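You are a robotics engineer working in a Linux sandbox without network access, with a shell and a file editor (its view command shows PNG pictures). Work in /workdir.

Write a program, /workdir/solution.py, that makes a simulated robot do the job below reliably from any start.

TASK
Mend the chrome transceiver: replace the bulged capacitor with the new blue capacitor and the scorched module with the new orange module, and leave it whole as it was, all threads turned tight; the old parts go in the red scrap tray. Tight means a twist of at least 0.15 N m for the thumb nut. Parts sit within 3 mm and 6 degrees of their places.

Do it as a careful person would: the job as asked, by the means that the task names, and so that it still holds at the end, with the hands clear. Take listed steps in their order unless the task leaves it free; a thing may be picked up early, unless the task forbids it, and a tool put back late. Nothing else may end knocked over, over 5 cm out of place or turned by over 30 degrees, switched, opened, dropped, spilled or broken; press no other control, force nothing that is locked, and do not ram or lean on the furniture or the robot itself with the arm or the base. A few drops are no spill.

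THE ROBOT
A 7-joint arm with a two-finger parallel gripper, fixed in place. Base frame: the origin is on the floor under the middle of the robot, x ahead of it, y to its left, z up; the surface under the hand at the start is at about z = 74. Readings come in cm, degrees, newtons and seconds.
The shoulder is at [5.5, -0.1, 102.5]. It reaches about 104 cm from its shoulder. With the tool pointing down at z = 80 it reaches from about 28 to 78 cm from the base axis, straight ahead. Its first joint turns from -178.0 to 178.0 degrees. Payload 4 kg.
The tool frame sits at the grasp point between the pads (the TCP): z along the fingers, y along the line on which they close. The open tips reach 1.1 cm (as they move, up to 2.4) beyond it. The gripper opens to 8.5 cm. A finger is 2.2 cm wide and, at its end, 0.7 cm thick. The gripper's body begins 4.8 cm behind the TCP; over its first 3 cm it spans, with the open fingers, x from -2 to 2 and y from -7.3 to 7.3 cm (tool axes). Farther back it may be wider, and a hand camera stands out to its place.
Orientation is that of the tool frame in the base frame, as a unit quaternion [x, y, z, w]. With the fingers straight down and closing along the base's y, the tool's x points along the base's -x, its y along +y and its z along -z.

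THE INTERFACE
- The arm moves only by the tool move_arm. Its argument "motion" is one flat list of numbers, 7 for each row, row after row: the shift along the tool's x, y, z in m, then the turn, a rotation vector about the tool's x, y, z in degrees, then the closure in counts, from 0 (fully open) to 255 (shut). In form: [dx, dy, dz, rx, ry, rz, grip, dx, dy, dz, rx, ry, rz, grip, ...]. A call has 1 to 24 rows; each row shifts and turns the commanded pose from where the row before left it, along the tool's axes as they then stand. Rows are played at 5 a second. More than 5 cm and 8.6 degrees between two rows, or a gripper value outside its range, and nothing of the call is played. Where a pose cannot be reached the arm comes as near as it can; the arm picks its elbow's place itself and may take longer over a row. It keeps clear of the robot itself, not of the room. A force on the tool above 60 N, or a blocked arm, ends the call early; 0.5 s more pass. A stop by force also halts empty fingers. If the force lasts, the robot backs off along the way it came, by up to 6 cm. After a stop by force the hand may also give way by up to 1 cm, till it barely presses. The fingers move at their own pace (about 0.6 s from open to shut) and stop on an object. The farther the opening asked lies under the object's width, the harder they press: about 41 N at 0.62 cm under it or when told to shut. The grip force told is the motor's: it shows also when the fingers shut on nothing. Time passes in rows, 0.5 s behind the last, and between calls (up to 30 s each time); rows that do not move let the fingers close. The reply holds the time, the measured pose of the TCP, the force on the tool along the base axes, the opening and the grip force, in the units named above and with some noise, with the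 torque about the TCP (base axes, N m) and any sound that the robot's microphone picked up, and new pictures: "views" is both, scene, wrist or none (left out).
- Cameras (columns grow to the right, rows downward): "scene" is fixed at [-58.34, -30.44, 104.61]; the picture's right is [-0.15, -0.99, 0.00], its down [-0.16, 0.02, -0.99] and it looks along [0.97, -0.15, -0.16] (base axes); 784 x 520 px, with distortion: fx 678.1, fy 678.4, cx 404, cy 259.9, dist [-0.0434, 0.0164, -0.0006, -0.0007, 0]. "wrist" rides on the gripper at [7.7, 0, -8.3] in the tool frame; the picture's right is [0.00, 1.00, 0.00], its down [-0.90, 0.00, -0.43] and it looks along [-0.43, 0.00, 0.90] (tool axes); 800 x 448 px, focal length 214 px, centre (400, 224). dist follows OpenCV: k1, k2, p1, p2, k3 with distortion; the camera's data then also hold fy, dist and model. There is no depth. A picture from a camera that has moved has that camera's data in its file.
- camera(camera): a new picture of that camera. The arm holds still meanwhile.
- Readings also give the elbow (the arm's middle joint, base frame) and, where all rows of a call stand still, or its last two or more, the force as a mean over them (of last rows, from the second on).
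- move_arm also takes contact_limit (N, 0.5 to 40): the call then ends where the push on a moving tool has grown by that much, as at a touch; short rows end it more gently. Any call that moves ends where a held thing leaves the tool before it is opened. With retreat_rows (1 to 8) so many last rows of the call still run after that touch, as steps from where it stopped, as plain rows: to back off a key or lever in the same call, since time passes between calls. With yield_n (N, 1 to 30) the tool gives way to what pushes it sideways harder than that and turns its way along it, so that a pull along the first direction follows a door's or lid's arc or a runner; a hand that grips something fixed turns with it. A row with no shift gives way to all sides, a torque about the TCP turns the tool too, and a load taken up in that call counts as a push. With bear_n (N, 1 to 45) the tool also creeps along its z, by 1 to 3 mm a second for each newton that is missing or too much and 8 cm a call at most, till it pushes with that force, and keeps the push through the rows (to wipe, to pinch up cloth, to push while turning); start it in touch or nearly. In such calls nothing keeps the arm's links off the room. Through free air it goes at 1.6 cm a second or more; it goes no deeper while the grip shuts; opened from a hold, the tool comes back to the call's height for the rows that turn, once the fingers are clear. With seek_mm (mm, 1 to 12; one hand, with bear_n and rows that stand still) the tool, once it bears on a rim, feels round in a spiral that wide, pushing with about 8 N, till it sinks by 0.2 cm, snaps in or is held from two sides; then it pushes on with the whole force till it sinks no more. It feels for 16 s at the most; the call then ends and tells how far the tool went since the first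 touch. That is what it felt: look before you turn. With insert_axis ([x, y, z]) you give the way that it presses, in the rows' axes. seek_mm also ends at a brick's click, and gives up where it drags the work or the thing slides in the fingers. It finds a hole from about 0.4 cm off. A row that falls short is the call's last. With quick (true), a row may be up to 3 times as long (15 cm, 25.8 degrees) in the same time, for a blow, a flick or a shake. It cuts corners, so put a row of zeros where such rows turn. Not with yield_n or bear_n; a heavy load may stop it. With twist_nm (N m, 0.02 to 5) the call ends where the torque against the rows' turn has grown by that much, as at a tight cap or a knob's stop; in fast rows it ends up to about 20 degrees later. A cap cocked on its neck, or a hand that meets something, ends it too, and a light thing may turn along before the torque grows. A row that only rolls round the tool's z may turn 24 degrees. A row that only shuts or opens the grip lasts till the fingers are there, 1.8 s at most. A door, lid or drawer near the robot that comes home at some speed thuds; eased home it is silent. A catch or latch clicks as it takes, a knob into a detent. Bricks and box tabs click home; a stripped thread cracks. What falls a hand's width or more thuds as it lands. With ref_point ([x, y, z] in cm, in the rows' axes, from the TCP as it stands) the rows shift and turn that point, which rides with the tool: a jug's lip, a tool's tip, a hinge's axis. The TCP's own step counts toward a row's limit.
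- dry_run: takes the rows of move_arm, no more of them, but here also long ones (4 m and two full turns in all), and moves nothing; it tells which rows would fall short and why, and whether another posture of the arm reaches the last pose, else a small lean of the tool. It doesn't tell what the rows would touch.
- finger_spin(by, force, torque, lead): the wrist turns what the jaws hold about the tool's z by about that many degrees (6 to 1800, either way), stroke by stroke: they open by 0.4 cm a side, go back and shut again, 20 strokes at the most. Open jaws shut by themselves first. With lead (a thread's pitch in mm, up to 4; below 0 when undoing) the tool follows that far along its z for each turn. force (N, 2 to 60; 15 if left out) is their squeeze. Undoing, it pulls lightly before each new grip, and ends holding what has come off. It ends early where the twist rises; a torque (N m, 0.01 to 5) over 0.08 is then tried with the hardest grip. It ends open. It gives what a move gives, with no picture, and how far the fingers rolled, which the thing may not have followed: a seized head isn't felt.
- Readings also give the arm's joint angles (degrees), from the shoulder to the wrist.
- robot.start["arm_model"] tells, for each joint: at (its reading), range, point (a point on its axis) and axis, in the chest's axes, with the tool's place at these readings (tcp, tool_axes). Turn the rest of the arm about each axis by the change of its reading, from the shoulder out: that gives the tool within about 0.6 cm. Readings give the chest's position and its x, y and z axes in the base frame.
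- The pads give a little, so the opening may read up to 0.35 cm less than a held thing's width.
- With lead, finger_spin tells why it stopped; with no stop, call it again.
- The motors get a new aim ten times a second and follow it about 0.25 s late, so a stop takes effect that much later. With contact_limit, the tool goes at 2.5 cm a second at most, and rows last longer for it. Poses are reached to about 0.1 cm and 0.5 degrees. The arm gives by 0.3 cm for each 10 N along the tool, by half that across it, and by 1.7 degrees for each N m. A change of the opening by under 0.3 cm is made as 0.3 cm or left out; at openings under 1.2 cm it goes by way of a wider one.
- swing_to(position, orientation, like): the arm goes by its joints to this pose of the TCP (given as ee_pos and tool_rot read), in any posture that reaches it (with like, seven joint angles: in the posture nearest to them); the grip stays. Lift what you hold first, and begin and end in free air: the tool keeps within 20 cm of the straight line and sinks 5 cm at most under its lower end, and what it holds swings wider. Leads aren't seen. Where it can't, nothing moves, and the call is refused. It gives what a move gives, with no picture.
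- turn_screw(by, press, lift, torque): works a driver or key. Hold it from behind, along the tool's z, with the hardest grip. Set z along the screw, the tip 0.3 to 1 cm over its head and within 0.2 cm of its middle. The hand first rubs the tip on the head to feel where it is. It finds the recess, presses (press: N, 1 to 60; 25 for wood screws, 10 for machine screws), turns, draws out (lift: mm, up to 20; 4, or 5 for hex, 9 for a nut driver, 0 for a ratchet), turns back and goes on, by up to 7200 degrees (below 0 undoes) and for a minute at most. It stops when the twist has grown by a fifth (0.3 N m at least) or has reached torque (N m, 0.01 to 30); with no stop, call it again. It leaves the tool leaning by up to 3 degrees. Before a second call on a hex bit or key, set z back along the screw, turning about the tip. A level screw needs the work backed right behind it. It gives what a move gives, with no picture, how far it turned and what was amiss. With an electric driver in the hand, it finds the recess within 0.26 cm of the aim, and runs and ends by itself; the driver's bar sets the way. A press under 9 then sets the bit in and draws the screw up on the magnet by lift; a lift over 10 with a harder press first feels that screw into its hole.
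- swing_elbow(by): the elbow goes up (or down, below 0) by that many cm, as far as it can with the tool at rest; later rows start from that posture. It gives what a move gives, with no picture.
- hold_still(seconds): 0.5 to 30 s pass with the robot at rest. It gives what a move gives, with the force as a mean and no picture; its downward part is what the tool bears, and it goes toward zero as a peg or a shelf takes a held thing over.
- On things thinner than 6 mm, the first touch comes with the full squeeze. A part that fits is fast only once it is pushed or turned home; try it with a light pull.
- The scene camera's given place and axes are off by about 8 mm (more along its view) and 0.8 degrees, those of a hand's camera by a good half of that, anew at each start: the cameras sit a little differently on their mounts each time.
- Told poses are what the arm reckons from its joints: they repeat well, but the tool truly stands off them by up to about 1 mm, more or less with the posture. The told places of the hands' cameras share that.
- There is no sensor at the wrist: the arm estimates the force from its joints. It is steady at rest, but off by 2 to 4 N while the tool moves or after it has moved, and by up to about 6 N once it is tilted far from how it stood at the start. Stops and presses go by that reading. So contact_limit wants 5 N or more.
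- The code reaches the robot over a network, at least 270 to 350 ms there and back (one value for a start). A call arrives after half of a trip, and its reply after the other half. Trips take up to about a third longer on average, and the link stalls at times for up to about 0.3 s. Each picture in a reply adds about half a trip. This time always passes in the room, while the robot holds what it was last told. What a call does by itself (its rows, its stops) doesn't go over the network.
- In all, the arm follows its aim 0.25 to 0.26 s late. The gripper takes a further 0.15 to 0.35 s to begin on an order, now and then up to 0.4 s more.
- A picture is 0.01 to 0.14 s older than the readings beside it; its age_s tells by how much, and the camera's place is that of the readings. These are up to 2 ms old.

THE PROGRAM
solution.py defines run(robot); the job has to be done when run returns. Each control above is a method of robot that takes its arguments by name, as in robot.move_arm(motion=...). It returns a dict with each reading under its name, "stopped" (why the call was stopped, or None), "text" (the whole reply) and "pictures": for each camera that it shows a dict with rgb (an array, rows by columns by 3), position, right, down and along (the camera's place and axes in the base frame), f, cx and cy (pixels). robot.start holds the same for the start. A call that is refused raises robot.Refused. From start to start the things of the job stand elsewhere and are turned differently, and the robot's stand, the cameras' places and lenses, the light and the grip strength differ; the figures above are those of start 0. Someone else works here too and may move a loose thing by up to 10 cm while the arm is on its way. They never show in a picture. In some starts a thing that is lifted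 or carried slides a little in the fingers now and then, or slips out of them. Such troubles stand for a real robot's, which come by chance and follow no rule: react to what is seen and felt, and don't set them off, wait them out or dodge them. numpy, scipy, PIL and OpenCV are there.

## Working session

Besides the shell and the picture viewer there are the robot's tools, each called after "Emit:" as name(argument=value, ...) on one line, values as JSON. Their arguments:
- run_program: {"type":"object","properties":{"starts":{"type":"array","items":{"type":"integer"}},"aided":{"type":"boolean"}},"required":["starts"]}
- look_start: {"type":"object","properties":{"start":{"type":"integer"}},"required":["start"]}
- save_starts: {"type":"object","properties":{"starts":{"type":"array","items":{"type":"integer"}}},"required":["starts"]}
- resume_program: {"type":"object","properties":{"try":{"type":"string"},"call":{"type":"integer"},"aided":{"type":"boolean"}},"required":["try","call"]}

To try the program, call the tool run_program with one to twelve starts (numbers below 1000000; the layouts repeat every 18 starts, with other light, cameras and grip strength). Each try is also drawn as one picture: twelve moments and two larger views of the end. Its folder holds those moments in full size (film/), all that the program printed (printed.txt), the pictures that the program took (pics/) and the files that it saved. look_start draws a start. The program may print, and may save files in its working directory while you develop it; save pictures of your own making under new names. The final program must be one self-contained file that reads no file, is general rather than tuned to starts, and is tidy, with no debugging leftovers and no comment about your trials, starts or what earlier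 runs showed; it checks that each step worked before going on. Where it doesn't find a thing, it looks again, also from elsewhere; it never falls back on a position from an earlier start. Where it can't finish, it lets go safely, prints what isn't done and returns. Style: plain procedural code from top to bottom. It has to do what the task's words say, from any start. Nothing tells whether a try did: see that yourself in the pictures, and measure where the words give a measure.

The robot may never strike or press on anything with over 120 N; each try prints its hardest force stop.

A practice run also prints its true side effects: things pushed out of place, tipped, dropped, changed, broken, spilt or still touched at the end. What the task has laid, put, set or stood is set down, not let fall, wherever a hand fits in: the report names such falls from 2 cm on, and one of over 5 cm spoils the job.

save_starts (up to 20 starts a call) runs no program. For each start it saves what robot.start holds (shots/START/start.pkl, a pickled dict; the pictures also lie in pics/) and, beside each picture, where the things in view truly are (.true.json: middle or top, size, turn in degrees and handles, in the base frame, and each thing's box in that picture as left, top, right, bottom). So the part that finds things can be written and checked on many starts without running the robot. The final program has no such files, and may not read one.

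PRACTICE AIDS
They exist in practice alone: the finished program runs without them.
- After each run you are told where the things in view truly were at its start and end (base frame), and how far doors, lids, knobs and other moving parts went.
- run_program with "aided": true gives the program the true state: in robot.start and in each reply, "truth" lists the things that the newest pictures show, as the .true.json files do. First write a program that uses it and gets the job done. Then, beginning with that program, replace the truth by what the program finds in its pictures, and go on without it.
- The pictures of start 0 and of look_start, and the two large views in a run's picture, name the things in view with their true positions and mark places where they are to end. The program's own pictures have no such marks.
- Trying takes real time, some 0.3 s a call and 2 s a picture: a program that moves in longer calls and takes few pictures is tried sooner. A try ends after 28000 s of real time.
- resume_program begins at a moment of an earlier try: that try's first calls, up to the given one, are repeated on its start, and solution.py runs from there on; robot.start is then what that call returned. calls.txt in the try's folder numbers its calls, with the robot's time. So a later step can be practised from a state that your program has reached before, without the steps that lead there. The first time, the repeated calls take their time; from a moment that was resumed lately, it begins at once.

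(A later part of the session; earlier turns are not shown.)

View /workdir/v/a.png

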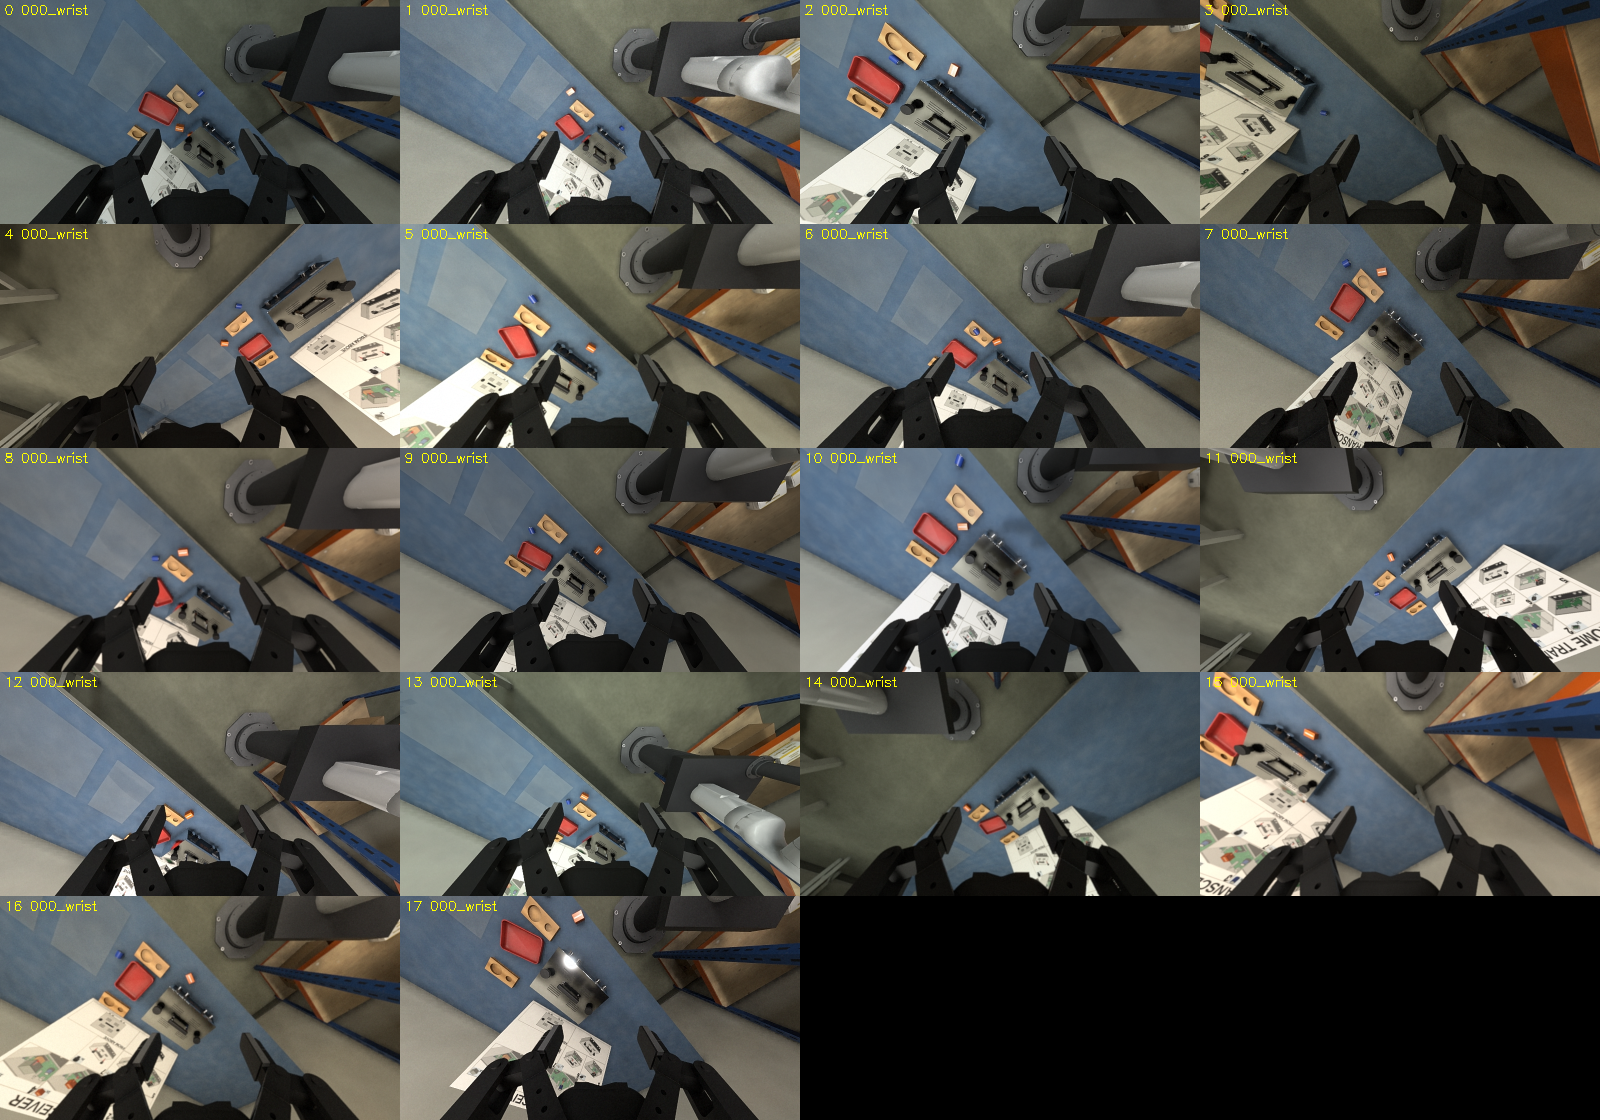

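```bash
cd /workdir; cut -c1-420 runs/003_start0/printed.txt | grep -v "^ *T " | head -40; echo ......; cat runs/013_start0/solution.py | tail -32; cut -c1-330 runs/013_start0/printed.txt | tail -62
```

```text
go [ 29.68 -49.22  90.  ] -> [ 29.57 -49.28  90.05] ang err 0.24 F [-0.3, 0.9, 1.1] w 4.51 None [-59.4, 39.2, 9.2, 77.7, -6.5, 63.7, -155.7]
[29.69, -49.18, 89.93] [0.384, 0.923, 0.001, 0.0]
[29.68, -49.19, 89.93] [0.384, 0.923, 0.001, -0.001]
go [ 29.68 -49.22  90.  ] -> [ 29.67 -49.29  90.05] ang err 0.37 F [-0.4, 2.5, 3.0] w 4.51 None [-59.4, 39.2, 9.1, 77.6, -6.4, 63.8, -155.3]
go [ 29.68 -49.22  90.  ] -> [ 29.69 -49.15  90.02] ang err 0.46 F [0.3, -0.4, 2.2] w 4.51 None [-58.9, 38.9, 9.4, 78.4, -6.3, 63.0, -156.0]
go [ 29.68 -49.22  90.  ] -> [ 29.7  -49.27  90.02] ang err 0.21 F [-0.5, -0.4, 1.0] w 4.51 None [-59.2, 39.3, 9.3, 77.6, -6.6, 63.8, -155.8]
go [ 29.68 -49.22  88.  ] -> [ 29.69 -49.22  87.99] ang err 0.21 F [0.0, -0.7, 1.8] w 4.51 None [-59.1, 40.5, 9.4, 79.4, -7.0, 60.8, -155.4]
go [ 29.68 -49.22  83.6 ] -> [ 29.64 -49.26  83.57] ang err 0.35 F [0.5, 1.1, 0.3] w 4.51 None [-60.1, 43.7, 7.8, 82.2, -6.7, 54.5, -155.1]
go [ 29.68 -49.22  83.6 ] -> [ 29.68 -49.15  83.61] ang err 0.21 F [1.7, 2.5, 1.2] w 4.51 None [-59.9, 43.6, 8.0, 82.5, -6.8, 54.3, -155.5]
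time_s: 76.2
ee_pos: [29.59, -49.2, 83.78]
tool_rot: [0.741, 0.672, -0.002, -0.004]
contact_force: [-0.2, 1.0, 1.6]
mean force: [-0.07, 1.09, 1.6]
wrist_torque: [-0.19, 0.14, -0.08]
width: 3.96
grasp_force: 0.2
joint angles: [-84.6, 50.1, -38.3, 80.5, 33.2, 61.3, 124.5]
elbow: [8.39, -32.0, 129.8]
chest position: [0.0, 0.0, 102.47]
chest axes: [[1.0, 0.0, 0.0], [0.0, 1.0, 0.0], [0.0, 0.0, 1.0]]
fingers rolled: -850.0
strokes: 5
time_s: 147.5
ee_pos: [29.64, -49.27, 84.0]
tool_rot: [0.388, 0.922, -0.005, 0.003]
contact_force: [-0.2, 0.8, -0.2]
mean force: [0.14, 0.94, -0.41]
wrist_torque: [0.0, 0.01, 0.15]
width: 4.07
grasp_force: 0.0
joint angles: [-86.5, 50.6, -41.9, 81.4, 36.4, 61.3, 172.2]
elbow: [7.31, -32.19, 129.5]
chest position: [0.0, 0.0, 102.47]
chest axes: [[1.0, 0.0, 0.0], [0.0, 1.0, 0.0], [0.0, 0.0, 1.0]]
fingers rolled: -770.0
strokes: 5
time_s: 199.0
ee_pos: [29.57, -49.27, 84.67]
tool_rot: [0.386, 0.923, -0.001, 0.005]
......
exec(open('/workdir/lib.py').read())
import time
def run(robot):
    a=Arm(robot,G(3.8)); up=np.array([0,0,1.])
    for sx,park in ((1,(-16.12,-8.95)),(-1,(-16.19,-3.93))):
        a.grip=G(3.8)
        m=P(*park,75.2); a.go(m+14*up,D(90),views='wrist'); sync(a)
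        a.go(m+[0,0,2.2],contact_limit=6); a.set_grip(255,views='wrist')
        a.go(m+13*up); s=P(-0.1+8.8*sx,0.15,0); a.go(s+86*up,views='wrist'); sync(a); tr(a,'nut')
        if sx==1:
          for dx,dy in ((0,0),(0.15,0),(0.25,0),(0.35,0),(0,0.15),(0,0.25),(0,-0.25)):
            a.go(s+dx*ex+dy*ey+85.4*up)
            a.go(s+dx*ex+dy*ey+83*up,contact_limit=7,step=0.2,tag='touch %.2f %.2f'%(dx,dy)); tr(a,'nut')
            a.go(a.p+1*up)
        a.go(s+85.4*up); a.go(s+83*up,contact_limit=7,step=0.2,views='wrist'); tr(a,'nut')
        for k in range(6):
            t=time.time()
            a.last=robot.finger_spin(by=720 if k else 180,force=20,torque=0.25,lead=1.0); a.p,a.R=pose(a.last); a.rep('spin'); print(a.last['time_s'],a.last['wrist_torque'],time.time()-t)
            a.grip=G(3.8); a.go(a.p,views='wrist'); tr(a,'nut','chassis')
            if a.last['stopped']: pass
            if k>=3: break
        a.go(a.p+8*up)
touch 0.35 0.00 [ 8.94  0.06 84.68] e [-0.11 -0.09  0.  ] 0.12 F [-1.  -0.8  2.5] w 2.73 STOP
   T thumb nut -16.19 -3.93 75.2 -135.0 0 [74.0, 76.5]
   T thumb nut 8.84 0.17 82.5 -134.0 0 [81.3, 83.8]
touch 0.00 0.15 [ 8.69  0.28 84.78] e [-0.01 -0.02  0.  ] 0.12 F [ 0.7 -0.3  3.1] w 2.73 STOP
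   T thumb nut -16.19 -3.93 75.2 -135.0 0 [74.0, 76.5]
   T thumb nut 8.56 0.31 82.6 -134.0 0 [81.4, 83.9]
touch 0.00 0.25 [ 8.66  0.4  84.8 ] e [-0.04  0.    0.  ] 0.12 F [-0.4  0.1  2.9] w 2.73 STOP
   T thumb nut -16.19 -3.93 75.2 -135.0 0 [74.0, 76.5]
   T thumb nut 8.56 0.45 82.6 -134.0 0 [81.4, 83.9]
touch 0.00 -0.25 [ 8.81 -0.03 84.21] e [0.11 0.07 0.  ] 0.41 F [0.6 1.8 1.9] w 2.73 STOP
   T thumb nut -16.19 -3.93 75.2 -135.0 0 [74.0, 76.5]
   T thumb nut 8.7 0.03 82.0 -135.0 0 [80.8, 83.3]
go [ 8.61  0.13 84.79] e [-0.09 -0.02  0.  ] 0.12 F [-2.2 -0.5  1.9] w 2.73 STOP
   T thumb nut -16.19 -3.93 75.2 -135.0 0 [74.0, 76.5]
   T thumb nut 8.56 0.17 82.6 -135.0 0 [81.4, 83.9]
spin [ 8.64 -0.07 84.79] e [0. 0. 0.] 0.00 F [-0.2  0.6  2.1] w 4.07  fingers rolled: 180.0 strokes: 2
1026.8 [0.24, 0.1, -0.05] 8.515200853347778
   T thumb nut -16.19 -3.93 75.2 -135.0 0 [74.0, 76.5]
   T thumb nut 8.7 -0.25 82.0 48.0 0 [80.8, 83.3]
   T transceiver chassis -0.14 -0.75 77.7 -136.0 0 [74.0, 81.4]
spin [ 8.82 -0.21 84.84] e [0. 0. 0.] 0.00 F [-1.1 -0.1  1.5] w 4.07  fingers rolled: 720.0 strokes: 5
1087.3 [-0.19, 0.17, 0.13] 45.299253702163696
   T thumb nut -16.19 -3.93 75.2 -135.0 0 [74.0, 76.5]
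   T thumb nut 8.7 -0.25 81.8 48.0 0 [80.6, 83.1]
   T transceiver chassis -0.14 -0.75 77.7 -136.0 0 [74.0, 81.4]
spin [ 8.84 -0.24 84.88] e [0. 0. 0.] 0.00 F [-0.6  0.7  1.4] w 4.07  fingers rolled: 720.0 strokes: 5
1148.7 [-0.01, 0.32, -0.11] 47.26589560508728
   T thumb nut -16.19 -3.93 75.2 -135.0 0 [74.0, 76.5]
   T thumb nut 8.7 -0.25 81.6 49.0 0 [80.4, 82.9]
   T transceiver chassis -0.14 -0.75 77.7 -136.0 0 [74.0, 81.4]
spin [ 8.94 -0.13 85.18] e [0. 0. 0.] 0.00 F [-1.6  0.5  1.6] w 0.0 STOP fingers rolled: 220.0 strokes: 2 stopped: the grip shut on nothing
1182.3 [-0.14, 0.24, 0.02] 26.298255920410156
   T thumb nut -16.19 -3.93 75.2 -135.0 0 [74.0, 76.5]
   T thumb nut 8.7 -0.25 81.6 -170.0 0 [80.3, 82.8]
   T transceiver chassis -0.14 -0.75 77.7 -136.0 0 [74.0, 81.4]
go [-16.21  -3.95  77.39] e [-0.02 -0.02 -0.01] 0.41 F [-2.5  0.   0.6] w 3.87 
grip [-16.21  -3.92  77.43] e [-0.02  0.01  0.03] 0.26 F [-2.5 -0.4  0.4] w 2.73 
   T thumb nut -8.98 0.17 83.8 -135.0 1 [82.6, 85.1]
   T thumb nut 8.7 -0.25 81.6 -170.0 0 [80.3, 82.8]
go [-8.91  0.18 84.73] e [-0.01  0.03  0.  ] 0.26 F [-0.9 -0.2  0.6] w 2.73 STOP
   T thumb nut -8.98 0.17 82.5 -135.0 1 [81.3, 83.8]
   T thumb nut 8.7 -0.25 81.6 -170.0 0 [80.3, 82.8]
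spin [-8.8   0.15 84.77] e [0. 0. 0.] 0.00 F [-1.5  0.  -0.4] w 4.07  fingers rolled: 180.0 strokes: 2
1218.8 [-0.14, 0.3, 0.1] 10.149283409118652
   T thumb nut -8.84 0.03 82.0 46.0 0 [80.8, 83.3]
   T thumb nut 8.7 -0.25 81.6 -169.0 0 [80.3, 82.8]
   T transceiver chassis -0.14 -0.75 77.7 -136.0 0 [74.0, 81.4]
spin [-8.8   0.16 84.74] e [0. 0. 0.] 0.00 F [-0.7  0.7 -0.8] w 4.07  fingers rolled: 720.0 strokes: 5
1279.5 [-0.04, 0.17, -0.15] 48.85856318473816
   T thumb nut -8.91 -0.04 81.8 45.0 0 [80.6, 83.1]
   T thumb nut 8.7 -0.25 81.6 -169.0 0 [80.3, 82.8]
   T transceiver chassis -0.14 -0.75 77.7 -136.0 0 [74.0, 81.4]
spin [-8.79  0.09 84.74] e [0. 0. 0.] 0.00 F [-1.   0.3  2.6] w 4.07  fingers rolled: 720.0 strokes: 5
1342.0 [0.04, 0.17, -0.04] 53.0811243057251
   T thumb nut -8.91 -0.04 81.6 46.0 0 [80.4, 82.9]
   T thumb nut 8.7 -0.25 81.6 -169.0 0 [80.3, 82.8]
   T transceiver chassis -0.14 -0.75 77.7 -136.0 0 [74.0, 81.4]
spin [-8.75  0.03 85.08] e [0. 0. 0.] 0.00 F [0.6 0.8 2.4] w 0.0 STOP fingers rolled: 593.0 strokes: 5 stopped: the grip shut on nothing
1414.4 [0.21, 0.12, -0.09] 59.50445246696472
   T thumb nut -8.91 -0.04 81.5 163.0 0 [80.2, 82.7]
   T thumb nut 8.7 -0.25 81.6 -169.0 0 [80.3, 82.8]
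   T transceiver chassis -0.14 -0.75 77.7 -136.0 0 [74.0, 81.4]
```

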